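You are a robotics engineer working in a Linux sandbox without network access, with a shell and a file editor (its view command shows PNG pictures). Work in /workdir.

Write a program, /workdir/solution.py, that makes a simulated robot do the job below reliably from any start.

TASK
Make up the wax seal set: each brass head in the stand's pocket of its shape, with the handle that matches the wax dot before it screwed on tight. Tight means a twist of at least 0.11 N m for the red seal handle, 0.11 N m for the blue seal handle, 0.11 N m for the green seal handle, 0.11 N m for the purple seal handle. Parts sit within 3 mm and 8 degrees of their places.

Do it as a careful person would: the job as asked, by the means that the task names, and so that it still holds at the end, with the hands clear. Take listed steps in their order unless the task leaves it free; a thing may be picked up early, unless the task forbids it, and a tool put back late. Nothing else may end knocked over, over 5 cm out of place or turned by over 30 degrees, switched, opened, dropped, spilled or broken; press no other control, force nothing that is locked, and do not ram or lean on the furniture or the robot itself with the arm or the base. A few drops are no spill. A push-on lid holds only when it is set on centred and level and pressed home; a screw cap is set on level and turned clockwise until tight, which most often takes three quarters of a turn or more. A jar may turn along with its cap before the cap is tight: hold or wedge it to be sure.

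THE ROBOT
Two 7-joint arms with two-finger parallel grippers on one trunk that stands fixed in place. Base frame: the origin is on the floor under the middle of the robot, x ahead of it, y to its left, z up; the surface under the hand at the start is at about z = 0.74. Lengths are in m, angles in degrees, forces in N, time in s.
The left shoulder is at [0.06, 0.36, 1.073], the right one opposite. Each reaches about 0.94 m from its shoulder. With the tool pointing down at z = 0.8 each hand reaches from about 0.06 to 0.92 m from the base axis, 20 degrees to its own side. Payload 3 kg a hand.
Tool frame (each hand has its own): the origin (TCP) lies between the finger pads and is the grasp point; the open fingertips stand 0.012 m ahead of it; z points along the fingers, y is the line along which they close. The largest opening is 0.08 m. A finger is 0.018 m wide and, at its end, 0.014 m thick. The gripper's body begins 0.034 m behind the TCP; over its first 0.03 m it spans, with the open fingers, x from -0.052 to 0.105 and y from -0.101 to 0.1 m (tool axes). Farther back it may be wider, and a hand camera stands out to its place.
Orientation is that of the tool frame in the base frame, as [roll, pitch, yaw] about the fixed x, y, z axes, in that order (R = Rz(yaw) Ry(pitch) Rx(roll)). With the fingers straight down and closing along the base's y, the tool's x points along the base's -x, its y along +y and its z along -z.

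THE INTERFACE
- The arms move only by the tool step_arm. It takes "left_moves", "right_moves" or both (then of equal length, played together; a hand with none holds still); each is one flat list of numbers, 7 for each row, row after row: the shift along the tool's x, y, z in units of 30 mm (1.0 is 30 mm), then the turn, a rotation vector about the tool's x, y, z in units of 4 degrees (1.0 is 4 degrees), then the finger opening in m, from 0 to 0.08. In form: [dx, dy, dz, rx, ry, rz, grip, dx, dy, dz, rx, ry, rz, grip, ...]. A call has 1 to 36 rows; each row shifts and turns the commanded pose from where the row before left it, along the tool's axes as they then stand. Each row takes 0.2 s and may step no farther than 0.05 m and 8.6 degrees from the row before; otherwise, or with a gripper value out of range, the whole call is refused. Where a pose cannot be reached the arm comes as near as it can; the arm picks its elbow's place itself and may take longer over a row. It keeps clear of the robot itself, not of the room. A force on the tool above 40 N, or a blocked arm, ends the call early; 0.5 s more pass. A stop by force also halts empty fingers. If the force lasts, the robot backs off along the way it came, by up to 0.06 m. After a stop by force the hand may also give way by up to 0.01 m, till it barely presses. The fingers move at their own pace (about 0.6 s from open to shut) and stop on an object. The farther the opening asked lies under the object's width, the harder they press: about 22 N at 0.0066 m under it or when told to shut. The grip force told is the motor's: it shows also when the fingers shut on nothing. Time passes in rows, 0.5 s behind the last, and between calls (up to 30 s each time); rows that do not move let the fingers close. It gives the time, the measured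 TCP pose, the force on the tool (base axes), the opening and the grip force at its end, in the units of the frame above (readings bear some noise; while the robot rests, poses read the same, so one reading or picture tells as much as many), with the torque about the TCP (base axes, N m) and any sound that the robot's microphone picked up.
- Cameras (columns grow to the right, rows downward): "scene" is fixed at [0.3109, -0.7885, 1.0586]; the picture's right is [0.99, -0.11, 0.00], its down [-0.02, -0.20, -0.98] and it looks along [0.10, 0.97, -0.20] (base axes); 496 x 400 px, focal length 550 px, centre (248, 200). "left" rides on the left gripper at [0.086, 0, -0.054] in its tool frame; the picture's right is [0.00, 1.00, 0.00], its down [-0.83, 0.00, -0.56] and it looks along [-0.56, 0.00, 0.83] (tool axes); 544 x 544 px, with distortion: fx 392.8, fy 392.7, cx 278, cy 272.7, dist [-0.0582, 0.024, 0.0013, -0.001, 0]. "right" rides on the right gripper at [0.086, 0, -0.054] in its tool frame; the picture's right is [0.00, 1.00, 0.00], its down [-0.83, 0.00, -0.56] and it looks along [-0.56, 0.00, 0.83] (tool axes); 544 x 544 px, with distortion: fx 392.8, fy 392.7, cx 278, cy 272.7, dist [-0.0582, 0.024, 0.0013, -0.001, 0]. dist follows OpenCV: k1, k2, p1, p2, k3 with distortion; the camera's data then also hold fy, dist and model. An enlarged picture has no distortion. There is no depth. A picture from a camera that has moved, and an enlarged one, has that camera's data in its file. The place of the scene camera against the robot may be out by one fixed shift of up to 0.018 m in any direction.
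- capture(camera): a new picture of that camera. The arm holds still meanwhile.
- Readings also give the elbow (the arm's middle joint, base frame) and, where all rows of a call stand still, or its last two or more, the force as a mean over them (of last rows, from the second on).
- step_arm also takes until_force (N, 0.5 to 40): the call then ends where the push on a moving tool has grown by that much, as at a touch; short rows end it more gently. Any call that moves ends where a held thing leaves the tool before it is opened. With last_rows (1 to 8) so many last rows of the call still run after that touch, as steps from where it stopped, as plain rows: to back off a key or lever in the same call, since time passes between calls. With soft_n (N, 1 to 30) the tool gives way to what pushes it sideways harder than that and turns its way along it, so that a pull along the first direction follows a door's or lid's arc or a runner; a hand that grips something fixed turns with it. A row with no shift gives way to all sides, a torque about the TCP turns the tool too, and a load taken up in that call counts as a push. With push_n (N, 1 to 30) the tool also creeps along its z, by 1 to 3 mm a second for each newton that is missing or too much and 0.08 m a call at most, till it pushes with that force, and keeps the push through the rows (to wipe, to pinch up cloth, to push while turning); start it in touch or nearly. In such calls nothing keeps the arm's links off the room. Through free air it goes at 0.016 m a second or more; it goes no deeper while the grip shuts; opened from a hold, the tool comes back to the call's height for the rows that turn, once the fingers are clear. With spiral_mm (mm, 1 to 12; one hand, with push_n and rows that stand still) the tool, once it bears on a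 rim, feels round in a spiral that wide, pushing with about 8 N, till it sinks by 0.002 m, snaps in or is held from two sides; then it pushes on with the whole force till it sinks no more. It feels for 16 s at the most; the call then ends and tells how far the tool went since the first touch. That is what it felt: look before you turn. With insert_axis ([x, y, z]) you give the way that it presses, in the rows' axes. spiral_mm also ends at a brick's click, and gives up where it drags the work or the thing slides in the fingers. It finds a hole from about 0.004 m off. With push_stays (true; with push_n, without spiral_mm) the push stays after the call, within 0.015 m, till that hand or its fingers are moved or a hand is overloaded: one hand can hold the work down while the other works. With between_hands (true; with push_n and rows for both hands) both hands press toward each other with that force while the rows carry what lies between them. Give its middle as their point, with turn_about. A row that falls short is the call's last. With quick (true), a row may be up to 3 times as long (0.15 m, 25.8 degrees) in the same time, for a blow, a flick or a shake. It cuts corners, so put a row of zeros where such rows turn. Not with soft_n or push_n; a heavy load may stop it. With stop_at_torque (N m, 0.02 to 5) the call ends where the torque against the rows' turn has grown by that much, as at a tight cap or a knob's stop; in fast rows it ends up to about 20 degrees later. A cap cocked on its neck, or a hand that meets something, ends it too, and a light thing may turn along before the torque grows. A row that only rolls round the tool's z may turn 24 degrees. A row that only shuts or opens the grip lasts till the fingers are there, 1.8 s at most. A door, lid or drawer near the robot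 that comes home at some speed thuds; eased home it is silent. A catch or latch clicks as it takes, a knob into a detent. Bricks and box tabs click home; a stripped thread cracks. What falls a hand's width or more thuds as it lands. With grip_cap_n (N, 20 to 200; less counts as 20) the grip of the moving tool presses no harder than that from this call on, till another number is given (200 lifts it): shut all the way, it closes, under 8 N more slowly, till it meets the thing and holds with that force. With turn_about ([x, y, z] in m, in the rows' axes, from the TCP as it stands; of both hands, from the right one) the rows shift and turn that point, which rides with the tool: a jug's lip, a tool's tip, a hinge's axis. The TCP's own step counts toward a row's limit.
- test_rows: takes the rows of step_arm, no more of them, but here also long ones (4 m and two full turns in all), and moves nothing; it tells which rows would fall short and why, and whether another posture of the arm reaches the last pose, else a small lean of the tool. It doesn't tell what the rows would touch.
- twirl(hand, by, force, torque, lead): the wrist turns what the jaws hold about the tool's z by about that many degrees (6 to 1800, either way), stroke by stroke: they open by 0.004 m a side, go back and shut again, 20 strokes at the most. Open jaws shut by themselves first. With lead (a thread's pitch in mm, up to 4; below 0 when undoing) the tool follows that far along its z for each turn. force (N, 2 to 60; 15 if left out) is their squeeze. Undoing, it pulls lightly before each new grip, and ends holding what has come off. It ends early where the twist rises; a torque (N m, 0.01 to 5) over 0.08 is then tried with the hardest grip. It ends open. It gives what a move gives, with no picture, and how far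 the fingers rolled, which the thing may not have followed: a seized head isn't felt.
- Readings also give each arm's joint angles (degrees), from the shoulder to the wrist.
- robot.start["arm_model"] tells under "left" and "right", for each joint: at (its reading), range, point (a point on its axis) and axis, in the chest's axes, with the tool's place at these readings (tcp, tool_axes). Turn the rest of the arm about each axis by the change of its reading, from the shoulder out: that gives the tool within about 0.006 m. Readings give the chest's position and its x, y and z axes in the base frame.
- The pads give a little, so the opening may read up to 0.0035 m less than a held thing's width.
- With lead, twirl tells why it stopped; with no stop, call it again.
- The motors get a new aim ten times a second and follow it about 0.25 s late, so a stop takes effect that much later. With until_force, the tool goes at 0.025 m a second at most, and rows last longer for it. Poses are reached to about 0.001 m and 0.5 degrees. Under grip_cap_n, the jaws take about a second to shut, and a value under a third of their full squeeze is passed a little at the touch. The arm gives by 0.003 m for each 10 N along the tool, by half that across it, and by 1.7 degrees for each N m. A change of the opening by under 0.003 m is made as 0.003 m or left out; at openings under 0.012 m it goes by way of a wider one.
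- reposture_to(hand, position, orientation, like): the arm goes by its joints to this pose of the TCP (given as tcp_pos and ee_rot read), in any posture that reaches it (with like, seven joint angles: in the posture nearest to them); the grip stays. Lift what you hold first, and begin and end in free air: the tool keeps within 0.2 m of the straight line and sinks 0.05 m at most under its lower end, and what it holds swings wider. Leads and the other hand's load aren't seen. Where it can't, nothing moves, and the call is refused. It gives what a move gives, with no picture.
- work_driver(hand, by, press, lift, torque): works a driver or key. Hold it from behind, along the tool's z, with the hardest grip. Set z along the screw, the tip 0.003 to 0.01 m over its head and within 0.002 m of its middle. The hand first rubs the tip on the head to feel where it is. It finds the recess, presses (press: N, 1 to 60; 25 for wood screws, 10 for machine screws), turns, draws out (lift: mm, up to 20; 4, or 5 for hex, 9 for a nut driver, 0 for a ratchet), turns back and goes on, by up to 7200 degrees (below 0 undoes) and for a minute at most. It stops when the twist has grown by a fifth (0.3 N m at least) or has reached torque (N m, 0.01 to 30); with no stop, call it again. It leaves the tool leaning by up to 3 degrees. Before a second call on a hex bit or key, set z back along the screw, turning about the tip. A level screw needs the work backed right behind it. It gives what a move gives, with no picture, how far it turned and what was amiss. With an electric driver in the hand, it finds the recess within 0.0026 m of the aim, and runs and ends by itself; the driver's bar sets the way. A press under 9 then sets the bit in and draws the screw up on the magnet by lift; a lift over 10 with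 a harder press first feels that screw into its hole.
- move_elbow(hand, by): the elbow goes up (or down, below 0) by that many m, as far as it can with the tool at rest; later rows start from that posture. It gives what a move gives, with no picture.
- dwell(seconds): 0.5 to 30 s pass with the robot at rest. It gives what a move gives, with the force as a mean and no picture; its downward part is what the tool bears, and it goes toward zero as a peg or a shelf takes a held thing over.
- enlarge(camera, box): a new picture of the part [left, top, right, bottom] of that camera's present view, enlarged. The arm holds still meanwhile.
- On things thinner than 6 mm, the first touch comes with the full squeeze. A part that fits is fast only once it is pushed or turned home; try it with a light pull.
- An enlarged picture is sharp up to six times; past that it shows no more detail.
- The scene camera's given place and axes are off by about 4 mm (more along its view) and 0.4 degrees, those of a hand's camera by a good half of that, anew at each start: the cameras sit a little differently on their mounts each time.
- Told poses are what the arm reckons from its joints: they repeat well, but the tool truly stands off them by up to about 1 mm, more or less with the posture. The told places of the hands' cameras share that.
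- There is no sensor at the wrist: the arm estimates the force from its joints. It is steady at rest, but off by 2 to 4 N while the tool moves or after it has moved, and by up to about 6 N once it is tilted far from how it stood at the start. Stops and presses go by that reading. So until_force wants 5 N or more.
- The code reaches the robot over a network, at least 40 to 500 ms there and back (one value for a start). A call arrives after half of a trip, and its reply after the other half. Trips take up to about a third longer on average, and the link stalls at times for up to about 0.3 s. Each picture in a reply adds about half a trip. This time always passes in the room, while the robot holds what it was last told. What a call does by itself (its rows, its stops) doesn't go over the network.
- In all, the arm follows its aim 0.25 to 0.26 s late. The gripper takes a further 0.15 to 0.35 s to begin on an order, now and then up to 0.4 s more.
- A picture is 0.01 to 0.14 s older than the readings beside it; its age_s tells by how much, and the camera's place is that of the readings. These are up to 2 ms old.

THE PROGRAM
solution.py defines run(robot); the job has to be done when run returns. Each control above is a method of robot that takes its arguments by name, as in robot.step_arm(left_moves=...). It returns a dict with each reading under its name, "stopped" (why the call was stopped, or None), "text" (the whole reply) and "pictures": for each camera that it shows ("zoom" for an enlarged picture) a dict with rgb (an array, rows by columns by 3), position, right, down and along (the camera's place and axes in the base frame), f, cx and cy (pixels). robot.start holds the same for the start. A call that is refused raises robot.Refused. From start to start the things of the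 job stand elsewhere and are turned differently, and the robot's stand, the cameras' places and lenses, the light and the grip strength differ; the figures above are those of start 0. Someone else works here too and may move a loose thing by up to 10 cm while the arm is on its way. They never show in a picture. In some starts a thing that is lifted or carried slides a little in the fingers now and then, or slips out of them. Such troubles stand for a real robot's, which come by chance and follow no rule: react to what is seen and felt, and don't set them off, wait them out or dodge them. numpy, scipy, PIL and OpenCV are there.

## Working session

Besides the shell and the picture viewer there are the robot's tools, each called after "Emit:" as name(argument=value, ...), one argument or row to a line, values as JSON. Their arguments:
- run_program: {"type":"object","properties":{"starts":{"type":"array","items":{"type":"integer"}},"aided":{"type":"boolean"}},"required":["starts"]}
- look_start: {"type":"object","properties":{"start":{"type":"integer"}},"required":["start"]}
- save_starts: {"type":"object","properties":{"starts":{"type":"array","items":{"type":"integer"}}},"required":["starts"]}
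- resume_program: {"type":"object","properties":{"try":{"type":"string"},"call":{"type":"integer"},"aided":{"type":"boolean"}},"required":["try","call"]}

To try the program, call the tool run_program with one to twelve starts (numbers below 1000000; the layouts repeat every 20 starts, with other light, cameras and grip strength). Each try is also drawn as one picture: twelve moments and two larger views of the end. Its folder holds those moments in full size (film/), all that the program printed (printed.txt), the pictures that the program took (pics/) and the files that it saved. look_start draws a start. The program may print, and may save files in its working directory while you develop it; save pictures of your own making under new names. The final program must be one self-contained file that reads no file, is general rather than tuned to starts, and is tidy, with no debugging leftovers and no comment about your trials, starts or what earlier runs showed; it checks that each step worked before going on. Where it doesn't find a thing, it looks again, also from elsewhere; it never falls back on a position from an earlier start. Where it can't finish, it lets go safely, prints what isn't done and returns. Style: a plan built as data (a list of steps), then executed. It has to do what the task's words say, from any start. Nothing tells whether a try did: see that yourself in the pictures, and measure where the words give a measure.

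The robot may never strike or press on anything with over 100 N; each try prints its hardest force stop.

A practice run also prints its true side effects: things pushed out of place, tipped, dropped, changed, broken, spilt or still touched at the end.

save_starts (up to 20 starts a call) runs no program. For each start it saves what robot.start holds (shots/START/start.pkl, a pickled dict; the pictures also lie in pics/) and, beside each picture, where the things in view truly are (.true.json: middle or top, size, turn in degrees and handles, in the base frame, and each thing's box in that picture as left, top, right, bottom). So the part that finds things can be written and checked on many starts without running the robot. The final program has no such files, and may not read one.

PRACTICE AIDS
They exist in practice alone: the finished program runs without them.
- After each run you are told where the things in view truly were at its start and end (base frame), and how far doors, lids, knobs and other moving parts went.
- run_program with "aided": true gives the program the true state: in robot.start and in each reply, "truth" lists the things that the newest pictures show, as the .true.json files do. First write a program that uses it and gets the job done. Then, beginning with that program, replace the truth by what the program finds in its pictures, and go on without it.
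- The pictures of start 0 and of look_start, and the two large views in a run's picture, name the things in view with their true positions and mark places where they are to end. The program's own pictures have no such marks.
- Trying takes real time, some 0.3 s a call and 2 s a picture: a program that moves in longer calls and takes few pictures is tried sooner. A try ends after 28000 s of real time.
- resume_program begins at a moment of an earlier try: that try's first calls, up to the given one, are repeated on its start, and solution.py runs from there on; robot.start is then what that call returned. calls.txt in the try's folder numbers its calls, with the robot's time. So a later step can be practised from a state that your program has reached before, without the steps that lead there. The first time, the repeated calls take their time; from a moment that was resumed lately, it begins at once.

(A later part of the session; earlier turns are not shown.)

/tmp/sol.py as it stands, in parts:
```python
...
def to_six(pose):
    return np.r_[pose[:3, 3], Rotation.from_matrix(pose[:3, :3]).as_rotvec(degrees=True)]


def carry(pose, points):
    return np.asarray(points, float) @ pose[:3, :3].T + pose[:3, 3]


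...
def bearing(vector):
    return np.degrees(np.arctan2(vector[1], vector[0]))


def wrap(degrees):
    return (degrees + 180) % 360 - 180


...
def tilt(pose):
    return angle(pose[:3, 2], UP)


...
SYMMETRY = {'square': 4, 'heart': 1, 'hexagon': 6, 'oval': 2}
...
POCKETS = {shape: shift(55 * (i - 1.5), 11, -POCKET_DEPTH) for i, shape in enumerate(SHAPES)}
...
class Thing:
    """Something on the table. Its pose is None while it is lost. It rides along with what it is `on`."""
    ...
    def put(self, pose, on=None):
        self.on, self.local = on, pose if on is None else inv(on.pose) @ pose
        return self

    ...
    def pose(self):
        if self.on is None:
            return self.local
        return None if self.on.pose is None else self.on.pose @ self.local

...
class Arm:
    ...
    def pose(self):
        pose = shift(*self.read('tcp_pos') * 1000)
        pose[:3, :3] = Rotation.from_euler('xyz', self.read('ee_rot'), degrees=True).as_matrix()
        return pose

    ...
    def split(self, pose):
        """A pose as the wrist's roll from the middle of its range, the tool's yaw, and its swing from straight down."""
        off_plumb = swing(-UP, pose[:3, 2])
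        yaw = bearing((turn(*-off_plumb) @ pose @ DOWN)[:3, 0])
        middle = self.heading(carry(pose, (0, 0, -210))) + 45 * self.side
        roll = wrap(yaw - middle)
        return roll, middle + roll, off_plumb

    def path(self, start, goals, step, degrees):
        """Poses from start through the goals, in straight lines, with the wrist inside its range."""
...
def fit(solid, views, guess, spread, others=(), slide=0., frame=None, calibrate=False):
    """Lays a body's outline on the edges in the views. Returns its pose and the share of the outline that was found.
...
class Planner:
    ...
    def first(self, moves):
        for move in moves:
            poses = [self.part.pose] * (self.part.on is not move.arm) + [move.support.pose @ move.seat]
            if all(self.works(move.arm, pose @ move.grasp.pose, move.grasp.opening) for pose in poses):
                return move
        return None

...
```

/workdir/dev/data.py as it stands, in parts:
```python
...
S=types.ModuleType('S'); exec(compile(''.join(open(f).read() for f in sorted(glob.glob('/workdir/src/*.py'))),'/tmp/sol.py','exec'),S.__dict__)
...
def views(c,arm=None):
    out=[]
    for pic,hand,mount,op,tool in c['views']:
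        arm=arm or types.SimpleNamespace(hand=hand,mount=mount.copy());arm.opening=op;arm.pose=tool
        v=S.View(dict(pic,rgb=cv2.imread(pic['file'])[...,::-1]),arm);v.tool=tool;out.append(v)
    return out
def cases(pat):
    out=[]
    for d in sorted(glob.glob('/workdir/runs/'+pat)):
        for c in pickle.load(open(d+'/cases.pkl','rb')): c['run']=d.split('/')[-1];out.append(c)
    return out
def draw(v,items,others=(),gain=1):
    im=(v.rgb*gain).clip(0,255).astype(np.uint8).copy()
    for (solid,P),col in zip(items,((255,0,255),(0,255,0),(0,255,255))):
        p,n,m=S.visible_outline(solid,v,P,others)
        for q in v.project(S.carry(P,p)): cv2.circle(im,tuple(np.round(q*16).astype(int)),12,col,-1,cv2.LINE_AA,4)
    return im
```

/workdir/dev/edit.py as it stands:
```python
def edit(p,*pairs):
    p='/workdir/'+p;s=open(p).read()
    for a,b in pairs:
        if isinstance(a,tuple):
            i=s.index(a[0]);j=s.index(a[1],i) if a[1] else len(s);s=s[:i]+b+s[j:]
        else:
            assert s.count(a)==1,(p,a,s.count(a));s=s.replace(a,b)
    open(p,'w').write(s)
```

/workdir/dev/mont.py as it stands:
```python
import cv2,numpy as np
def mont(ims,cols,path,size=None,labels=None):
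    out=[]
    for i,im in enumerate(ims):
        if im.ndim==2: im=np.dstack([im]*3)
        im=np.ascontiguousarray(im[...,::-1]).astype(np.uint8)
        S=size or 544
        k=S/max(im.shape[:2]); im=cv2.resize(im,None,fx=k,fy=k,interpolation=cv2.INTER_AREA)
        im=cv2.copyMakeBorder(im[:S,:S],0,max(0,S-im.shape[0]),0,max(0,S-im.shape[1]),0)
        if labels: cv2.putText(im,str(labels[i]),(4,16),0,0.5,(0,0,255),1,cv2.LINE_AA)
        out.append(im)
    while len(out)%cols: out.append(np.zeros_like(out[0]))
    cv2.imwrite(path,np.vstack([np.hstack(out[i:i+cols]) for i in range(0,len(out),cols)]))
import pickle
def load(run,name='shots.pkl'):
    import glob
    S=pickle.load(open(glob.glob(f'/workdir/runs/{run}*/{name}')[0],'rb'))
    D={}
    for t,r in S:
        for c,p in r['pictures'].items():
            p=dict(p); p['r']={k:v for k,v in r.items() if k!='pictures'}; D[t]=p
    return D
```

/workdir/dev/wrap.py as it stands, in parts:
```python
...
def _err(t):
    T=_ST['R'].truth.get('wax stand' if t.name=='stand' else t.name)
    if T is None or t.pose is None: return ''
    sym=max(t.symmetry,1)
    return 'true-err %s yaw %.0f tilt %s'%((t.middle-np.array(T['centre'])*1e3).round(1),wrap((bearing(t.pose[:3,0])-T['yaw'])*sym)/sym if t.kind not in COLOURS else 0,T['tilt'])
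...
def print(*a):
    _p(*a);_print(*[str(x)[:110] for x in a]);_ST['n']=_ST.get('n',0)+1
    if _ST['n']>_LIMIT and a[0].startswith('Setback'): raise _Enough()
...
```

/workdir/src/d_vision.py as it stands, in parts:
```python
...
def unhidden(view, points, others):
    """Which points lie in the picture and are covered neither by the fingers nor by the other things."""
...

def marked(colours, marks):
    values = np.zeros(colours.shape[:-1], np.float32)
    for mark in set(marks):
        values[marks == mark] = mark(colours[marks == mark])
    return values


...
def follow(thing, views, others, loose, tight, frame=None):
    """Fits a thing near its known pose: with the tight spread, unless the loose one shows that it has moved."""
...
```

```bash
cd /workdir && export OMP_NUM_THREADS=1; cat > /tmp/e.py <<'E'
import sys;sys.path.insert(0,'dev')
from edit import edit
edit('src/d_vision.py',('''def marked(colours, marks):''','''class Assembly:
    """Things that move as one body, in the frame of the first."""

    def __init__(self, things):
        self.things, self.bounds, self.roughness = things, things[0].solid.bounds, things[0].solid.roughness

    def outline(self, view, pose):
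        pieces = []
        for thing in self.things:
            local, others = inv(self.things[0].pose) @ thing.pose, [other for other in self.things if other is not thing]
            for points, normals, mark in thing.solid.outline(view, pose @ local):
                seen = unhidden(view, carry(thing.pose, points), others)
                pieces.append((carry(local, points[seen]), normals[seen], mark))
        return pieces


def marked(colours, marks):'''))
E
python3 /tmp/e.py; cat > dev/t5.py <<'E'
import sys,time;sys.path.insert(0,'dev')
from data import *
rows=[]
for c in cases(sys.argv[1]):
    if c['fn']=='follow' and c['thing'][0]=='stand':
        t=thing(c['thing']);O=[thing(o) for o in c['others']]
        H=[o for o in O if 'head' in o.name and S.norm((S.inv(t.pose@S.POCKETS[o.name.split()[0]])@o.pose)[:3,3])<5]
        if len(H)<3: continue
        V=views(c);t0=time.time()
        A=S.Thing('stand',S.Assembly([t]+H)).put(t.pose)
        P,sh=S.follow(A,V,[o for o in O if o not in H],*c['args'])
        T=np.array(c['truth']['wax stand']['centre'])*1e3
        rows.append((c['out'][1],S.tilt(c['out'][0]),c['out'][0][2,3]-775,S.norm((c['out'][0][:3,3]-T)[:2]),sh,S.tilt(P),P[2,3]-775,S.norm((P[:3,3]-T)[:2]),time.time()-t0))
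        if min(rows[-1][0],sh)<.8 or max(rows[-1][1],rows[-1][5])>1.2: print(c['run'],c['call'],np.array(rows[-1]))
rows=np.array(rows);print(len(rows));print(np.percentile(rows,[0,5,50,95,100],axis=0))
E
(python3 dev/t5.py '019_start3*' > /tmp/r1.txt & python3 dev/t5.py '019_start[012]*' > /tmp/r2.txt; wait); cat /tmp/r1.txt /tmp/r2.txt
```

```text
019_start31 433 [ 1.    0.25  0.19  1.45  0.91  1.2  -0.65  2.44  0.47]
019_start33 307 [ 0.92  0.63 -0.43  0.27  0.91  1.33 -0.37  0.45  0.42]
019_start35 214 [ 1.    0.26 -0.02  0.51  0.94  1.6   0.9   0.61  0.4 ]
019_start37 220 [0.97 0.34 0.89 1.26 0.8  1.84 2.08 1.05 0.35]
019_start37 242 [0.99 0.1  0.51 0.89 0.74 0.2  0.32 1.07 0.44]
019_start37 259 [ 1.    0.11 -0.12  1.14  0.85  2.44  0.73  1.55  0.42]
019_start37 281 [ 0.95  0.12 -0.17  0.9   0.88  2.32  2.05  1.19  0.41]
019_start37 348 [0.83 0.84 0.14 1.51 0.89 1.78 0.3  2.4  0.44]
019_start37 372 [0.87 0.06 0.22 1.83 0.74 0.86 0.39 2.14 0.47]
019_start37 388 [ 0.93  0.1  -0.01  1.63  0.86  2.42  1.6   1.82  0.45]
019_start37 401 [ 0.89  0.16 -0.04  1.81  0.77  3.49  2.24  2.15  0.45]
019_start37 404 [0.91 0.16 0.06 1.82 0.8  3.19 1.93 2.31 0.44]
019_start37 425 [0.96 0.18 0.15 1.53 0.85 3.6  2.35 1.91 0.41]
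019_start37 441 [ 0.98  0.12 -0.1   1.62  0.84  2.25  1.3   1.73  0.41]
019_start37 457 [ 0.78  3.57 -2.25  3.56  0.82  0.48  0.56  1.35  0.48]
019_start37 466 [ 0.62  5.35 -0.8   3.01  0.71  2.28 -3.22  2.77  0.43]
019_start37 498 [0.91 0.26 0.05 1.51 0.78 0.41 0.24 1.64 0.49]
76
[[ 0.62  0.03 -2.25  0.01  0.71  0.02 -3.22  0.01  0.33]
 [ 0.88  0.1  -0.77  0.11  0.78  0.14 -0.73  0.28  0.35]
 [ 1.    0.25 -0.12  0.89  0.93  0.5  -0.12  1.06  0.45]
 [ 1.    0.56  0.68  1.84  0.97  2.42  1.96  2.25  0.5 ]
 [ 1.    5.35  0.89  3.56  0.98  3.6   2.35  2.77  0.51]]
019_start0 241 [0.99 0.1  0.17 0.8  0.96 1.2  1.92 1.28 0.3 ]
019_start0 251 [0.99 0.1  0.2  1.03 0.94 1.31 2.11 1.47 0.3 ]
019_start0 264 [0.99 0.07 0.14 0.91 0.95 1.22 1.89 1.32 0.34]
019_start1 193 [ 1.    0.24  0.29  0.57  0.9   1.33 -0.85  0.7   0.4 ]
019_start1 401 [0.94 1.   0.47 0.68 0.91 1.69 1.48 0.39 0.38]
019_start1 404 [0.91 1.65 0.72 0.73 0.87 1.45 0.87 0.39 0.37]
019_start1 452 [0.92 1.84 0.11 0.83 0.88 1.55 0.79 0.16 0.42]
019_start1 543 [ 0.56  9.15 -0.65  3.95  0.83  0.7   0.76  0.33  0.41]
019_start1 713 [ 0.88  0.68 -0.22  0.88  0.78  0.56 -0.22  0.96  0.49]
019_start1 770 [ 0.86  6.23 -4.76  5.24  0.6   0.95 -7.48  4.47  0.43]
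019_start25 239 [ 0.93  2.47 -2.14  1.23  0.9   0.87  0.26  0.73  0.36]
019_start25 403 [ 1.    0.18 -0.    1.24  0.95  1.38  0.66  1.59  0.41]
019_start25 474 [ 0.99  0.18 -0.23  0.31  0.93  1.75  0.48  0.9   0.44]
019_start25 490 [ 1.    0.14 -0.19  0.46  0.94  1.85  0.31  1.04  0.44]
019_start25 493 [0.99 0.28 0.04 0.25 0.93 1.78 0.3  1.16 0.43]
019_start25 514 [ 1.    0.18 -0.03  0.63  0.91  1.91  0.23  1.28  0.4 ]
019_start25 531 [ 1.    0.17 -0.09  1.04  0.96  1.32  0.33  1.01  0.44]
87
[[ 0.56  0.03 -8.06  0.08  0.6   0.11 -7.48  0.1   0.3 ]
 [ 0.89  0.05 -0.63  0.26  0.83  0.2  -0.62  0.21  0.35]
 [ 0.99  0.17 -0.    0.8   0.93  0.63  0.32  0.83  0.45]
 [ 1.    1.46  0.4   1.26  0.97  1.65  1.1   1.31  0.49]
 [ 1.    9.15  0.77  5.24  0.98  1.91  2.11  4.47  0.5 ]]
```

```bash
cd /workdir && export OMP_NUM_THREADS=1; cat > dev/t5.py <<'E'
import sys,time;sys.path.insert(0,'dev')
from data import *
rows=[];rng=np.random.default_rng(0)
for c in cases(sys.argv[1]):
    if c['fn']=='follow' and c['thing'][0]=='stand':
        t=thing(c['thing']);O=[thing(o) for o in c['others']]
        H=[o for o in O if 'head' in o.name and S.norm((S.inv(t.pose@S.POCKETS[o.name.split()[0]])@o.pose)[:3,3])<5]
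        if len(H)<3 or S.tilt(t.pose)>.1: continue
        V=views(c);r=[]
        T=np.array(c['truth']['wax stand']['centre'])*1e3;Y=c['truth']['wax stand']['yaw']
        for sol,oth in((t.solid,O),(S.Assembly([t]+H),[o for o in O if o not in H])):
          for sp in ((2,2,.5,.35,.35,2),(2,2,.2,.1,.1,2)):
            P,sh=S.fit(sol,V,t.pose,sp,oth,6)
            r+=[sh,S.tilt(P),S.norm((P[:3,3]-T)[:2]),abs(S.wrap(2*(S.bearing(P[:3,0])-Y))/2)]
        rows.append(r)
        if min(r[::4])<.75 or max(r[2::4])>2.3: print(c['run'],c['call'],np.array(r))
rows=np.array(rows);print(len(rows));print(np.percentile(rows,[0,5,50,95,100],axis=0))
E
(python3 dev/t5.py '01[79]_start3*' > /tmp/r1.txt & python3 dev/t5.py '01[79]_start[012]*' > /tmp/r2.txt; wait); cat /tmp/r1.txt /tmp/r2.txt
```

```text
[ WARN:0@0.252] global loadsave.cpp:275 findDecoder imread_('../runs/017_start30/pics/178_zoom.png'): can't open/read file: check file path/integrity
[ WARN:0@0.256] global loadsave.cpp:275 findDecoder imread_('../runs/017_start0/pics/372_zoom.png'): can't open/read file: check file path/integrity
Traceback (most recent call last):
  File "/workdir/dev/t5.py", line 9, in <module>
    V=views(c);r=[]
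  File "/workdir/dev/data.py", line 24, in views
    v=S.View(dict(pic,rgb=cv2.imread(pic['file'])[...,::-1]),arm);v.tool=tool;out.append(v)
                          ~~~~~~~~~~~~~~~~~~~~~~~^^^^^^^^^^
TypeError: 'NoneType' object is not subscriptable
Traceback (most recent call last):
  File "/workdir/dev/t5.py", line 9, in <module>
    V=views(c);r=[]
  File "/workdir/dev/data.py", line 24, in views
    v=S.View(dict(pic,rgb=cv2.imread(pic['file'])[...,::-1]),arm);v.tool=tool;out.append(v)
                          ~~~~~~~~~~~~~~~~~~~~~~~^^^^^^^^^^
TypeError: 'NoneType' object is not subscriptable
```

```bash
cd /workdir && export OMP_NUM_THREADS=1; sed -i "s#cv2.imread(pic\['file'\])#cv2.imread('/workdir/runs/'+pic['file'].split('runs/')[-1])#" dev/data.py; ls runs/017_start0/pics | wc -l
(python3 dev/t5.py '01[79]_start3*' > /tmp/r1.txt & python3 dev/t5.py '01[79]_start[012]*' > /tmp/r2.txt; wait); cat /tmp/r1.txt /tmp/r2.txt
```

```text
224
019_start31 433 [1.   0.25 1.45 0.73 1.   0.1  1.48 0.75 0.91 1.2  2.44 0.93 0.9  0.43 2.37 0.83]
019_start37 220 [0.97 0.34 1.26 0.44 0.98 0.23 1.24 0.45 0.74 1.26 1.03 0.52 0.72 0.15 1.11 0.46]
019_start37 242 [0.99 0.1  0.89 0.52 0.99 0.07 0.74 0.51 0.74 0.2  1.07 0.47 0.77 0.13 1.   0.47]
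019_start37 348 [0.87 0.23 1.89 0.27 0.87 0.03 1.96 0.28 0.87 1.58 2.41 0.26 0.8  0.54 2.39 0.26]
019_start37 372 [0.87 0.06 1.83 0.68 0.86 0.06 1.89 0.66 0.74 0.86 2.14 0.86 0.75 0.3  2.15 0.85]
019_start37 404 [0.91 0.16 1.82 0.65 0.91 0.1  1.84 0.66 0.81 1.58 2.1  0.74 0.74 0.07 1.77 0.69]
019_start37 425 [0.96 0.18 1.53 0.69 0.95 0.08 1.55 0.71 0.83 2.75 1.97 0.71 0.74 0.05 1.52 0.72]
102
[[0.83 0.03 0.01 0.03 0.84 0.01 0.05 0.02 0.74 0.02 0.01 0.   0.72 0.01 0.05 0.01]
 [0.91 0.11 0.19 0.07 0.91 0.04 0.2  0.07 0.8  0.13 0.29 0.07 0.77 0.07 0.3  0.08]
 [1.   0.24 0.76 0.35 1.   0.11 0.77 0.38 0.94 0.43 0.74 0.35 0.94 0.22 0.7  0.37]
 [1.   0.48 1.8  0.82 1.   0.27 1.81 0.85 0.98 1.56 2.02 0.84 0.98 0.54 2.01 0.85]
 [1.   0.63 1.95 0.86 1.   0.34 1.96 0.87 0.99 2.75 2.44 1.03 0.99 0.65 2.39 0.97]]
019_start1 748 [0.86 0.85 4.47 0.2  0.69 0.   3.14 0.15 0.87 0.45 1.08 0.21 0.87 0.19 1.02 0.15]
019_start1 770 [0.71 1.19 4.51 0.11 0.75 0.17 4.74 0.07 0.6  0.95 4.47 0.11 0.6  0.23 4.71 0.07]
124
[[0.71 0.02 0.08 0.01 0.69 0.   0.05 0.   0.6  0.1  0.1  0.   0.6  0.05 0.08 0.  ]
 [0.89 0.06 0.25 0.04 0.88 0.02 0.28 0.03 0.87 0.2  0.23 0.01 0.86 0.11 0.22 0.04]
 [0.99 0.17 0.76 0.19 0.99 0.07 0.76 0.19 0.94 0.6  0.79 0.19 0.94 0.31 0.76 0.18]
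 [1.   0.68 1.21 0.73 1.   0.19 1.22 0.73 0.97 1.23 1.24 0.73 0.97 0.62 1.18 0.73]
 [1.   1.19 4.51 0.79 1.   0.27 4.74 0.8  0.98 1.73 4.47 0.83 0.98 0.73 4.71 0.79]]
```

```bash
cd /workdir && export OMP_NUM_THREADS=1; grep -v -e twirl -e STOP runs/019_start1/trace.txt | awk '$1>=395' | cut -c1-150 | head -70; cat > /tmp/a.py <<'E'
import sys;sys.path.insert(0,'dev')
from data import *
C=cases('019_start1');ims=[]
for c in C:
    if c['call'] in(543,748) and c['fn']=='follow':
        V=views(c);t=thing(c['thing']);O=[thing(o) for o in c['others']]
        for v in V: ims.append(draw(v,[(t.solid,t.pose),(t.solid,c['out'][0])],O))
cv2.imwrite('v/a1.png',np.vstack([np.hstack(ims[:2]),np.hstack(ims[2:4])])[...,::-1])
E
python3 /tmp/a.py
```

```text
 395 1374   let go [-0.45  0.26  2.81  0.25  0.21 -0.29] F [ 0.6 -2.9  1.6] op 27.0
 401 1379   follow stand  0.94 [-0.06 -0.85  0.47  0.73  0.69  0.37] true-err [ 0.2 -0.5  3.7] yaw 0 tilt 0
 401 1379   check oval head 0.89 [ 0.18  0.26 -0.    0.    0.   -0.31] true-err [ 0.7  0.1 -0.2] yaw -1 tilt 0 home
 401 1379   gap 6.10 share 0.96 [ 0.   0.  27.6  0.   0.   0.3] head [-0.03  0.56  0.    0.    0.    1.05] true-err [ 0.7  0.1 -1.2] yaw 0 tilt 0
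 404 1382   follow stand  0.91 [-0.18  0.17  0.72  1.53  0.63 -0.17] true-err [ 0.1 -0.4  4. ] yaw 0 tilt 0
 404 1382   check oval head 1.00 [-0.11  0.58  0.02  0.01 -0.02  0.68] true-err [0.6 0.2 0. ] yaw -0 tilt 0 home
 404 1382   gap 7.36 share 0.96 [ 0.    0.   28.86 -0.   -0.    0.31] head [-0.1   1.14  0.   -0.   -0.    1.73] true-err [ 1.2 -1.3  0.3] yaw 0 tilt 
 411 1390   ease 6 [-0.11  0.24 -0.07 -0.43 -0.11  0.07]
 440 1733   let go [0.58 0.43 7.71 0.27 0.19 0.07] F [ 0.2 -0.5 -1.7] op 41.4
 447 1739   follow stand  0.93 [ 0.38  0.53 -0.72 -0.59 -0.38 -1.11] true-err [0.5 0.1 3.3] yaw 0 tilt 0
 447 1739   check oval head 1.00 [ 0.25 -0.8  -0.    0.    0.   -1.99] true-err [ 0.4  0.6 -0.2] yaw -0 tilt 0 home
 447 1739   gap -0.99 share 0.93 [ 0.    0.   20.51  0.    0.    0.31] head [ 0.1   0.33  0.    0.    0.   -0.26] true-err [ 0.4  0.6 -1.3] yaw 0 tilt
 447 1739 Setback: the purple handle is not tight yet, -1.0 mm of thread are left.
 452 1743   follow stand  0.92 [-0.3  -0.39  0.12  1.59  0.93  0.38] true-err [ 0.2 -0.4  3.4] yaw 0 tilt 0
 452 1743   check oval head 1.00 [-0.14  0.38  0.01 -0.    0.   -0.17] true-err [ 0.2  0.7 -1. ] yaw -0 tilt 0 home
 452 1743   gap 0.55 share 0.94 [ 0.    0.   22.05  0.   -0.    0.34] head [-0.01  0.72  0.    0.   -0.   -0.43] true-err [ 0.9 -0.6 -0.5] yaw 0 tilt 
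 465 1756   ease 12 [ 0.24 -0.05 -0.46 -0.06  0.03  0.11]
 536 2357   let go [-0.05 -0.08  0.05  0.14  0.44  0.01] F [-1.3 -1.5 -0.3] op 41.4
 543 2363   follow stand  0.56 [ 1.97 -0.58 -0.65  4.51  5.89  0.81] true-err [ 2.2 -1.   2.7] yaw 4 tilt 0
 543 2363 Setback: the stand is not where it was.
 562 2403 calib 0.98 [-1.01 -0.17 -1.74 -0.12 -0.03  0.27] [607.08 -34.98 774.82  -0.09  -0.07   0.35]
 572 2431 calib 0.99 [-0.59  2.6  -4.24 -0.16 -0.11 -0.09] [607.55 -34.45 774.66  -0.02  -0.06   0.71]
 574 2431 MOVE green handle right -> hexagon head take [ 509. -292.  823.] roll 19 lean 0 s 456 put [635. -24. 858.] roll 15 lean 0 s 666 rest 0 g 0.0
 576 2438   check green handle 0.92 [ 0.1  -0.08  0.    0.    0.   -0.05] true-err [ 0.3 -0.2  0.2] yaw 0 tilt 0 
 583 2445   ease 6 [-0.47  0.26  0.4   0.   -0.2   0.24]
 588 2452   follow green handle held 0.93 [ 0.41 -0.11 -0.22 -0.25 -0.4  -0.83] true-err [ 0.2 -0.2  0.2] yaw 0 tilt 0
 588 2452   follow stand  0.93 [ 0.4  -0.46 -0.1   0.6   0.17  0.12] true-err [0.9 0.1 3.2] yaw -0 tilt 0
 588 2452   check hexagon head 0.94 [-0.25  0.7  -0.    0.    0.   -0.2 ] true-err [ 0.9  0.3 -0.2] yaw 1 tilt 0 home
 597 2460   ease 9 [ 0.1  -0.01 -0.32  0.05 -0.2  -0.22]
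 598 2462   let go [ 0.01  0.26  2.98 -0.05 -0.2  -0.22] F [ 1.7 -0.1 -1.2] op 27.0
 604 2467   follow stand  0.89 [-0.32 -0.32  0.41  0.58  0.35  0.12] true-err [ 0.6 -0.3  3.7] yaw -0 tilt 0
 604 2467   check hexagon head 0.95 [ 0.04  0.82 -0.    0.    0.    0.3 ] true-err [ 0.7  0.8 -0.2] yaw -0 tilt 0 home
 604 2467   gap 5.73 share 0.94 [-0.    0.   27.23  0.    0.   15.22] head [-0.34  0.78  0.    0.    0.    0.01] true-err [ 0.7  0.8 -1.6] yaw 0 tilt 
 607 2469   follow stand  0.93 [-0.12  0.52 -0.63  0.4   0.09 -0.16] true-err [0.6 0.1 2.6] yaw -0 tilt 0
 607 2469   check hexagon head 0.92 [ 0.15 -0.34  0.    0.    0.   -0.08] true-err [ 0.7  0.8 -0.2] yaw -0 tilt 0 home
 607 2469   gap 5.47 share 0.92 [-0.    0.   26.97  0.    0.   15.22] head [-0.2   0.43  0.    0.    0.   -0.07] true-err [ 0.7  0.8 -1.8] yaw 0 tilt 
 614 2477   ease 6 [-0.16 -0.06 -0.33  0.2  -0.   -0.14]
 621 2634   let go [ 0.73  0.56  5.57 -0.02 -0.23 41.46] F [-0.8 -0.4 -2.6] op 40.3
 628 2641   follow stand  0.97 [ 0.13 -0.34  0.26  0.56  0.12 -0.09] true-err [ 0.7 -0.3  3.5] yaw 1 tilt 0
 628 2641   check hexagon head 0.87 [ 0.46  0.68  0.    0.    0.   -1.47] true-err [ 0.4  1.  -0.2] yaw 0 tilt 0 home
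 628 2641   gap -1.40 share 0.93 [ 0.    0.   20.1   0.    0.   15.24] head [ 0.27  1.11  0.    0.    0.   -1.53] true-err [ 0.4  1.  -1.7] yaw 0 tilt
 630 2641 MOVE blue handle right -> heart head take [ 445. -286.  823.] roll 20 lean 0 s 395 put [580. -25. 858.] roll 13 lean 0 s 619 rest 0 g 0.0 op
 632 2646   check blue handle 0.97 [ 0.07 -0.34  0.    0.    0.   -0.48] true-err [ 0.5 -0.3  0.2] yaw 0 tilt 0 
 642 2655   ease 9 [ 0.12 -0.02  0.2  -0.1   0.   -0.14]
 644 2658 Setback: the right hand stopped (the held thing left the tool).
 650 2671 inspect [ 445. -286.  840.] 0.89 ('blue handle', 'tilt 0.1 z 760.7', 'true-err [ 0.5  0.5 -0.1] yaw 0 tilt 0')
 654 2681 inspect [ 445. -287.  800.] 0.14 ('blue handle', 'tilt 3.4 z 800.1', 'true-err [-3.4  1.7 39.2] yaw 0 tilt 0')
 656 2681 MOVE blue handle right -> heart head take [ 445. -287.  823.] roll 18 lean 0 s 395 put [580. -25. 858.] roll 13 lean 0 s 619 rest 0 g 0.0 op
 658 2684   check blue handle 0.96 [ 0.13 -0.41  0.    0.    0.   -1.31] true-err [0.6 0.1 0.2] yaw 0 tilt 0 
 668 2694   ease 9 [ 0.24  0.46  0.1   0.    0.1  -0.07]
 673 2701   follow blue handle held 0.93 [ 0.43  0.17 -0.32 -0.09 -0.36 -1.16] true-err [ 0.5 -0.  -0.1] yaw 0 tilt 0
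 673 2701   follow stand  0.96 [ 0.1   0.83  0.19 -0.04  0.08  0.01] true-err [0.9 0.4 3.4] yaw 1 tilt 0
 673 2701   check heart head 0.94 [-0.28  0.01  0.    0.    0.    0.  ] true-err [ 1.   0.3 -0.2] yaw -0 tilt 0 home
 682 2709   ease 9 [ 0.11  0.18  0.28  0.11  0.04 -0.41]
 683 2710   let go [-0.05  0.4   2.78  0.11 -0.06 -0.41] F [ 0.2 -0.7  0.6] op 27.0
 689 2715   follow stand  0.92 [ 0.23 -0.07 -0.37  0.44  0.11 -0.04] true-err [1.1 0.4 2.9] yaw 1 tilt 0
 689 2715   check heart head 1.00 [ 0.03 -0.04  0.    0.    0.   -0.57] true-err [ 1.3  0.1 -0.2] yaw 0 tilt 0 home
 689 2715   gap 6.51 share 0.95 [ 0.    0.   28.01  0.    0.   15.4 ] head [-0.21 -0.05  0.    0.    0.   -0.6 ] true-err [ 1.3 -0.1 -0.8] yaw 0 tilt 
 692 2717   follow stand  0.96 [-0.01 -0.08 -0.62  0.68  0.07  0.02] true-err [1.1 0.2 2.6] yaw 1 tilt 0
 692 2717   check heart head 1.00 [-0.06  0.04 -0.    0.    0.    0.13] true-err [ 1.2 -0.1 -0.2] yaw 0 tilt 0 home
 692 2717   gap 6.14 share 0.97 [ 0.    0.   27.64  0.    0.   15.4 ] head [-0.27 -0.02  0.    0.    0.   -0.47] true-err [ 1.2 -0.3 -1.2] yaw 0 tilt 
 699 2726   ease 6 [ 0.13 -0.27 -0.36  0.   -0.1   0.02]
 706 2882   let go [ 0.22  0.53  5.94 -0.04 -0.22 33.62] F [ 0.1 -1.8 -2.2] op 40.3
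 713 2890   follow stand  0.88 [-0.28  0.12 -0.22  0.65  0.19  0.01] true-err [0.8 0.2 3. ] yaw 1 tilt 0
 713 2890   check heart head 1.00 [ 0.28  0.18 -0.    0.    0.    0.76] true-err [ 0.3  0.1 -0.2] yaw -0 tilt 0 home
 713 2890   gap -0.82 share 0.95 [ 0.   -0.   20.68  0.    0.   15.38] head [-0.    0.16  0.    0.    0.    0.29] true-err [ 0.2 -0.1 -1.1] yaw 0 tilt
 716 2892   follow stand  0.94 [ 0.13 -0.12  0.01  0.6   0.   -0.15] true-err [ 1.  -0.   3.3] yaw 1 tilt 0
 716 2892   check square head 0.98 [-0.23  0.37  0.    0.    0.    0.03] true-err [ 0.2 -0.6 -0.2] yaw 0 tilt 0 home
 716 2892   gap -1.38 share 0.96 [ 0.    0.   20.12  0.    0.   -0.07] head [-0.25  0.3   0.    0.    0.    0.62] true-err [ 0.2 -0.6 -1.7] yaw 0 tilt
 723 2900   ease 6 [ 0.18 -0.14  0.02 -0.   -0.1  -0.1 ]
```

View /workdir/v/a1.png

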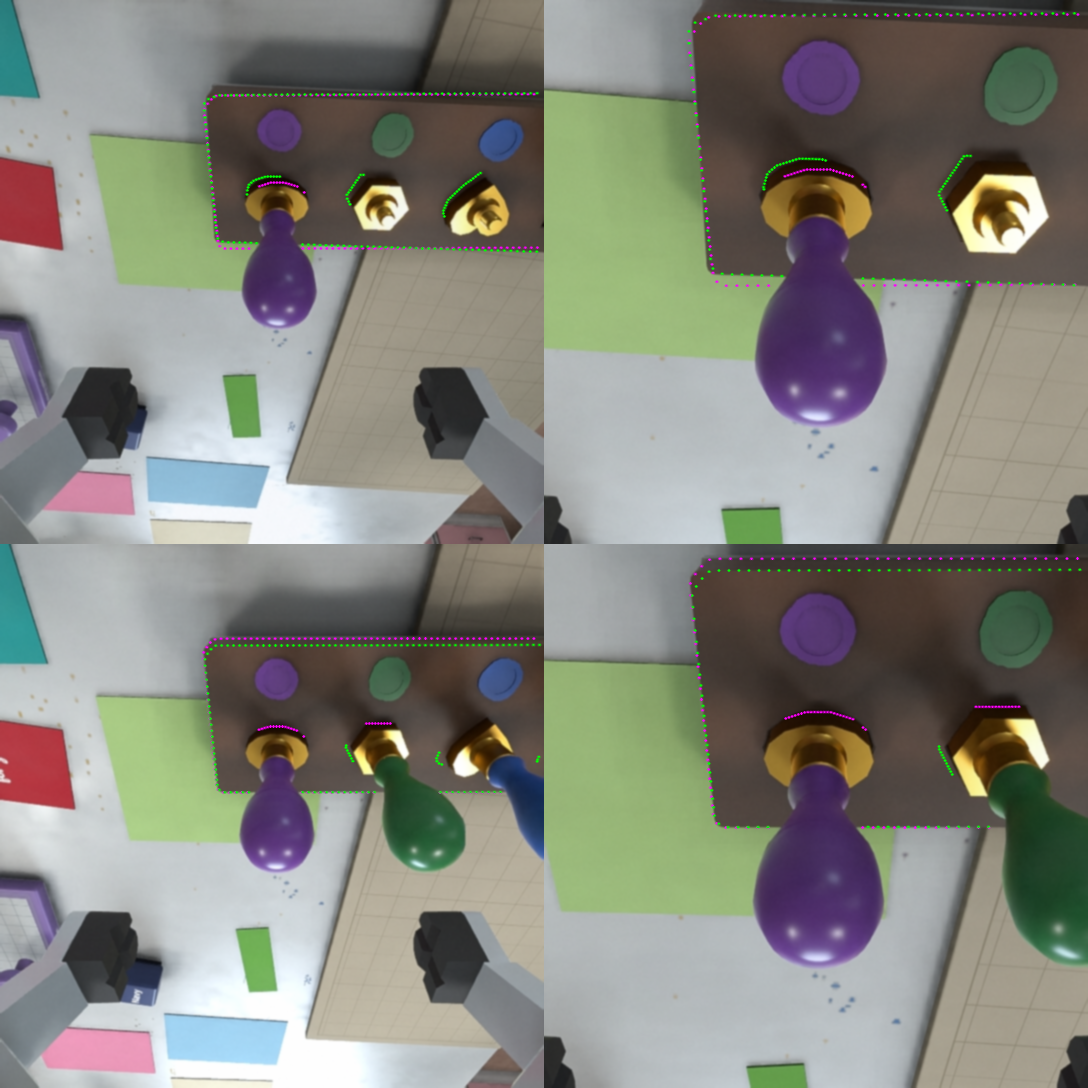

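```bash
cd /workdir && export OMP_NUM_THREADS=1; cat > /tmp/a.py <<'E'
import sys;sys.path.insert(0,'dev')
from data import *
C=cases('019_start33');ims=[]
for c in C:
    if c['call'] in(248,260) and c['thing'][0]=='square head':
        V=views(c);t=thing(c['thing']);O=[thing(o) for o in c['others']]
        v=V[-1];ims+=[v.rgb.astype(np.uint8),draw(v,[(t.solid,t.pose),(t.solid,c['out'][0])],O)]
cv2.imwrite('v/a1.png',np.vstack([np.hstack(ims[:2]),np.hstack(ims[2:4])])[...,::-1])
for c in cases('01[79]*'):
    if c['fn']=='follow' and 'head' in c['thing'][0]:
        n=c['thing'][0];T=c['truth'][n];sym=S.SYMMETRY[n.split()[0]];F=c['args'][2]
        e=[S.wrap((S.bearing(P[:3,0])-T['yaw'])*sym)/sym for P in (c['thing'][2],c['out'][0])]
        d=S.to_six(S.inv(F)@c['out'][0]@S.inv(c['thing'][2])@F)
        if abs(e[1])>1.4 or max(abs(d[3:5]))>1.5: print(c['run'],c['call'],n,'%.2f'%c['out'][1],np.array(e),d,T['tilt'])
E
python3 /tmp/a.py
```

```text
017_start0 207 heart head 0.87 [ 0.3  -1.58] [-1.06  0.12 -0.75 -0.17  0.96  1.87] 0
017_start0 243 hexagon head 0.84 [1.96 2.18] [-0.39 -0.63 -0.05  0.4   0.03 -0.23] 91
017_start0 348 oval head 0.91 [-0.24 -1.66] [-0.17 -0.06 -0.74 -0.36  1.1   1.43] 0
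017_start12 191 oval head 0.95 [-0.18 -0.54] [-0.39 -0.77  0.12 -0.31  1.64  0.37] 0
017_start24 154 hexagon head 0.83 [-0.18 -4.14] [-3.99  0.16  1.82  1.11  7.86  3.51] 4
017_start31 135 oval head 0.90 [ 0.05 -0.71] [-4.96  0.07  3.23 -0.18  7.13  0.76] 0
017_start33 177 square head 0.69 [ 0.23 -0.09] [ 0.28  0.64 -0.85 -0.66 -2.95 -0.86] 120
017_start33 209 square head 0.77 [-0.06  2.06] [-7.79 -0.48  3.98 -1.47 -5.02 -1.56] 20
019_start0 103 square head 0.89 [-0.12 -4.44] [-0.26 -0.33 -0.24  1.1   1.15  4.34] 2
019_start0 113 square head 0.83 [-4.25 -3.97] [-1.2  -0.1   1.23  0.11  1.81 -0.25] 3
019_start0 123 square head 0.90 [-3.46  1.12] [ 0.78 -0.36 -0.86 -3.17 -0.25 -4.42] 4
019_start0 241 oval head 0.82 [0.41 2.36] [ 0.29 -0.25  0.93 -0.12 -3.88 -1.9 ] 0
019_start0 251 oval head 0.87 [2.03 0.92] [ 0.04 -0.06 -0.37  0.05  1.8   1.12] 3
019_start0 264 oval head 0.91 [ 0.19 -1.58] [-0.72 -0.21 -1.23  0.09  3.36  1.81] 2
019_start25 81 oval head 0.92 [-0.32 -0.33] [-0.73  0.23 -0.08  0.01  1.51 -0.  ] 0
019_start31 130 oval head 0.93 [ 1.39 -0.08] [-4.46 -0.21  3.27 -0.09  7.32  1.48] 0
019_start31 146 oval head 0.94 [-0.58  0.93] [  3.41  -0.28   0.31   0.49 -11.69  -1.62] 16
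019_start33 260 square head 0.83 [-0.36 -4.81] [-0.47  0.39  0.82  3.16  0.55  4.47] 0
019_start33 270 square head 0.82 [-4.91 -4.84] [-0.08  0.03 -0.29  0.03  0.09 -0.07] 3
019_start35 80 oval head 0.94 [ 0.66 -0.73] [-3.02  0.    1.4  -0.43  4.82  1.38] 0
```

View /workdir/v/a1.png

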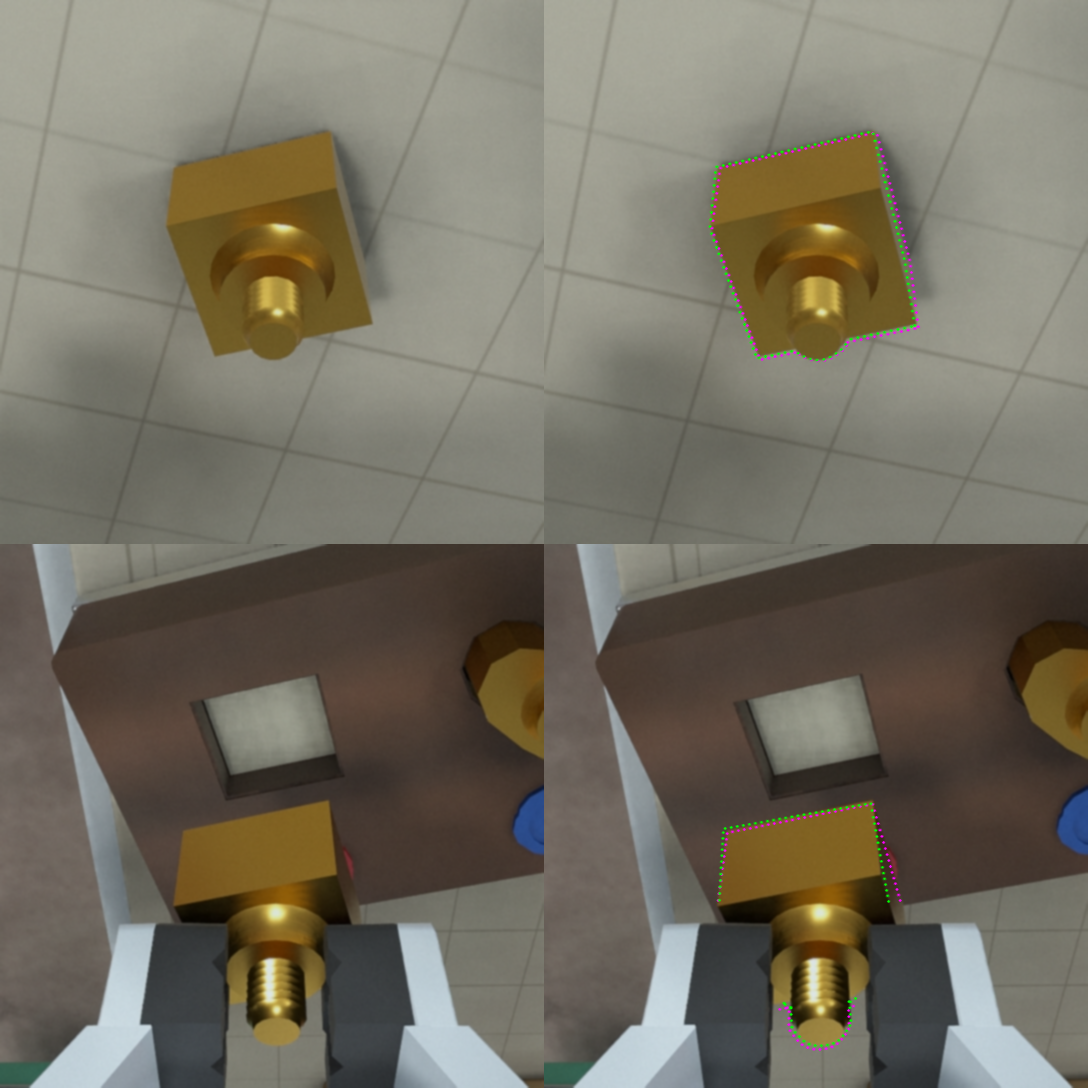

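```bash
cd /workdir && export OMP_NUM_THREADS=1; cat > dev/t6.py <<'E'
import sys;sys.path.insert(0,'dev')
from data import *
for c in cases(sys.argv[1]):
    if c['fn']=='follow' and c['thing'][0]!='stand':
        t=thing(c['thing']);n=t.name;T=c['truth'][n];sym=max(t.symmetry,1);F=c['args'][2]
        def err(P):
            m=S.carry(P,t.solid.bounds.mean(0))-np.array(T['centre'])*1e3
            return np.r_[F[:3,:3].T@m,S.wrap((S.bearing(P[:3,0])-T['yaw'])*sym)/sym*(t.symmetry>0),S.tilt(P)].round(1)
        d=S.to_six(S.inv(F)@c['out'][0]@S.inv(t.pose)@F)
        if (abs(d)>2.8*np.array(c['args'][1])).any() or abs(err(t.pose)[:3]).max()>1.5: print(c['run'][:3],c['run'][9:],c['call'],n[:8],'%.2f'%c['out'][1],'before',err(t.pose),'after',err(c['out'][0]),T['tilt'],'op %.1f'%c['views'][0][3])
E
python3 dev/t6.py '01[79]*'
```

```text
017 24 154 hexagon  0.83 before [-1.2 -0.3 -0.1 -0.2  3.9] after [-3.2 -0.3  1.6 -4.1  9. ] 4 op 13.7
017 31 135 oval hea 0.90 before [-1.7 -0.3 -0.5  0.   0. ] after [-4.8 -0.1  2.5 -0.7  7.1] 0 op 13.6
017 33 177 square h 0.69 before [  0.1  -0.5   0.2   0.2 120.3] after [  0.2   0.3  -0.9  -0.1 117.4] 120 op 23.0
017 33 209 square h 0.77 before [ 1.   0.7  0.2 -0.1 19.6] after [-7.1  0.4  3.8  2.1 14.6] 20 op 22.6
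019 0 123 square h 0.90 before [-1.5 -0.4  1.2 -3.5  0.2] after [-0.8  0.1  0.4  1.1  3.1] 4 op 13.8
019 0 241 oval hea 0.82 before [ 0.3 -0.3  0.7  0.4  0.2] after [-0.4 -0.5  1.5  2.4  3.7] 0 op 14.0
019 0 264 oval hea 0.91 before [-0.7 -0.2  1.4  0.2  0.1] after [-0.6 -0.4  0.1 -1.6  3.4] 2 op 14.0
019 25 333 purple h 0.90 before [ 0.7  0.3  0.3 -0.   0.3] after [ 2.4  0.3 -1.7 -0.   1.2] 0 op 27.4
019 25 443 blue han 0.38 before [  0.4  -0.6 -13.1  -0.    0.4] after [ 13.1  -1.2 -15.8  -0.    5.1] 1 op 26.3
019 31 130 oval hea 0.93 before [-2.1  0.1 -0.3  1.4  0.1] after [-4.6 -0.1  2.9 -0.1  7.3] 0 op 13.6
019 31 146 oval hea 0.94 before [-4.  -0.6  3.5 -0.6  0.1] after [-4.3 -0.9  2.8  0.9 11.8] 16 op 13.6
019 33 260 square h 0.83 before [-0.1  0.6 -0.  -0.4  0.1] after [-0.4  0.1  0.8 -4.8  3.2] 0 op 13.6
019 35 80 oval hea 0.94 before [-0.1  0.2  0.1  0.7  0.4] after [-1.9  0.3  1.5 -0.7  4.9] 0 op 13.5
019 35 383 green ha 0.74 before [ 1.8  1.   0.8 -0.   0. ] after [ 2.4  0.8 -1.2 -0.   4.5] 0 op 27.0
019 37 107 hexagon  0.86 before [-1.4 -0.2 -6.6  0.3  0.3] after [-1.  -0.1 -0.7 -0.2  0.6] 0 op 6.4
019 37 185 square h 0.94 before [-0.8  0.3 -2.9  0.1  0.2] after [ 0.  -0.  -2.   0.5  0.9] 0 op 13.7
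019 37 388 blue han 0.88 before [-1.1 -0.1  0.1 -0.   0.1] after [ 0.7 -0.4 -2.  -0.   0.8] 0 op 26.9
019 37 441 green ha 0.88 before [-1.2 -0.2 -0.1 -0.   0.6] after [ 1.   0.  -2.3 -0.   1.3] 0 op 27.7
```

```bash
cd /workdir && export OMP_NUM_THREADS=1; cat > dev/t6.py <<'E'
import sys;sys.path.insert(0,'dev')
from data import *
C=cases('01[79]*');kind=sys.argv[1]
SET={'none':None,'old':((1.5,.6,6,1,6,8),(.6,.5,.5,.6,.8,3)),
 'a':((.2,.5,6,.2,3,1),(.4,.5,.4,.2,.4,1)),
 'b':((.2,.5,6,.1,1.5,1),(.3,.5,.3,.1,.2,.5)),
 'c':((.1,.5,6,.1,1,.5),(.3,.5,.3,.1,.2,.25)),
 'd':((.1,.5,6,.1,.5,2),(.2,.5,.2,.1,.1,1)),
 'e':((.1,.5,6,.1,1,2),(.1,.5,6,.1,1,2)),
 }
E={k:[] for k in SET};names=[]
def follow(t,V,O,loose,tight,F):
    P,s=S.fit(t.solid,V,t.pose,loose,O,18,F)
    if (abs(S.to_six(S.inv(F)@P@S.inv(t.pose)@F))<(2.1,1.75,2.5,2.1,2.8,10.5)).all(): return S.fit(t.solid,V,t.pose,tight,O,18,F)
    return S.fit(t.solid,V,P,loose,O,0,F)
for i,c in enumerate(C):
    if c['fn']=='follow' and kind in c['thing'][0] and C[i+1]['fn']=='follow':
        t=thing(c['thing']);n=t.name;T=c['truth'][n];sym=max(t.symmetry,1);F=c['args'][2]
        if S.tilt(t.pose)>15: continue
        bias=(C[i+1]['out'][0][:3,3]-np.array(c['truth']['wax stand']['centre'])*1e3)*[1,1,0]
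        V=views(c);O=[thing(o) for o in c['others']];names.append((c['run'],c['call'],n))
        for k,v in SET.items():
            P,s=(t.pose,1) if v is None else c['out'] if k=='old' else follow(t,V,O,*v,F)
            m=S.carry(P,t.solid.bounds.mean(0))-np.array(T['centre'])*1e3-bias
            E[k].append(np.r_[F[:3,:3].T@m,S.wrap((S.bearing(P[:3,0])-T['yaw'])*sym)/sym*(t.symmetry>0),S.tilt(P)-T['tilt'],s])
print(len(names))
for k,e in E.items():
    e=np.array(e);print(k.ljust(5),'mean',e.mean(0)[:3],'abs',abs(e).mean(0),'p95',np.percentile(abs(e[:,:5]),95,axis=0),'max',abs(e[:,:5]).max(0),'%.2f'%e[:,5].min())
E
(python3 dev/t6.py head > /tmp/r1.txt & python3 dev/t6.py handle > /tmp/r2.txt; wait); cat /tmp/r1.txt /tmp/r2.txt
```

```text
63
none  mean [-0.8  -0.24  0.18] abs [0.92 0.49 0.61 0.7  0.82 1.  ] p95 [1.99 1.07 1.33 3.46 2.83] max [ 3.87  1.23  6.65  4.91 15.88] 1.00
old   mean [-0.85 -0.22  0.18] abs [0.95 0.45 0.57 0.9  1.24 0.89] p95 [2.58 0.92 1.99 4.13 4.85] max [4.7  1.23 2.93 4.84 7.33] 0.80
a     mean [-0.68 -0.21  0.02] abs [0.77 0.43 0.43 0.71 0.77 0.88] p95 [1.56 0.99 0.84 1.5  2.76] max [6.29 1.22 4.51 4.85 7.11] 0.76
b     mean [-0.75 -0.21  0.1 ] abs [0.83 0.43 0.44 0.71 0.7  0.88] p95 [1.73 0.99 1.08 2.34 2.81] max [6.37 1.22 4.6  4.88 7.44] 0.76
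c     mean [-0.75 -0.21  0.11] abs [0.83 0.43 0.44 0.7  0.7  0.87] p95 [1.73 0.94 1.07 3.47 2.81] max [6.47 1.22 4.71 4.9  7.73] 0.75
d     mean [-0.8  -0.21  0.19] abs [0.88 0.43 0.46 0.7  0.71 0.87] p95 [1.7  1.   1.15 1.65 2.82] max [6.21 1.22 4.72 4.87 9.36] 0.76
e     mean [-0.67 -0.2  -0.05] abs [0.8  0.43 0.53 0.76 1.01 0.88] p95 [1.63 1.03 1.16 1.79 2.21] max [6.48 1.22 4.71 4.99 7.69] 0.74
48
none  mean [-0.32  0.12  0.36] abs [0.63 0.61 0.4  0.   0.25 1.  ] p95 [1.45 1.42 0.9  0.   0.66] max [2.1  1.81 1.24 0.   0.8 ] 1.00
old   mean [ 0.1   0.07 -0.05] abs [0.62 0.56 0.45 0.   0.46 0.92] p95 [2.33 1.35 1.51 0.   1.08] max [2.62 1.7  2.29 0.   4.54] 0.74
a     mean [-0.05  0.08  0.08] abs [0.56 0.56 0.39 0.   0.4  0.92] p95 [1.07 1.35 0.82 0.   0.65] max [3.75 1.7  2.5  0.   4.11] 0.54
b     mean [-0.13  0.08  0.16] abs [0.57 0.56 0.4  0.   0.38 0.92] p95 [1.1  1.35 0.77 0.   0.61] max [3.82 1.71 2.58 0.   4.04] 0.53
c     mean [-0.13  0.08  0.16] abs [0.57 0.56 0.39 0.   0.38 0.91] p95 [1.11 1.35 0.77 0.   0.61] max [3.76 1.71 2.48 0.   4.1 ] 0.53
d     mean [-0.2   0.08  0.22] abs [0.59 0.56 0.41 0.   0.36 0.91] p95 [1.17 1.35 0.87 0.   0.59] max [3.76 1.71 2.54 0.   4.03] 0.57
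e     mean [-0.25  0.08  0.15] abs [0.62 0.56 0.45 0.   0.38 0.92] p95 [1.3  1.35 0.89 0.   0.58] max [3.76 1.7  2.56 0.   4.1 ] 0.58
```

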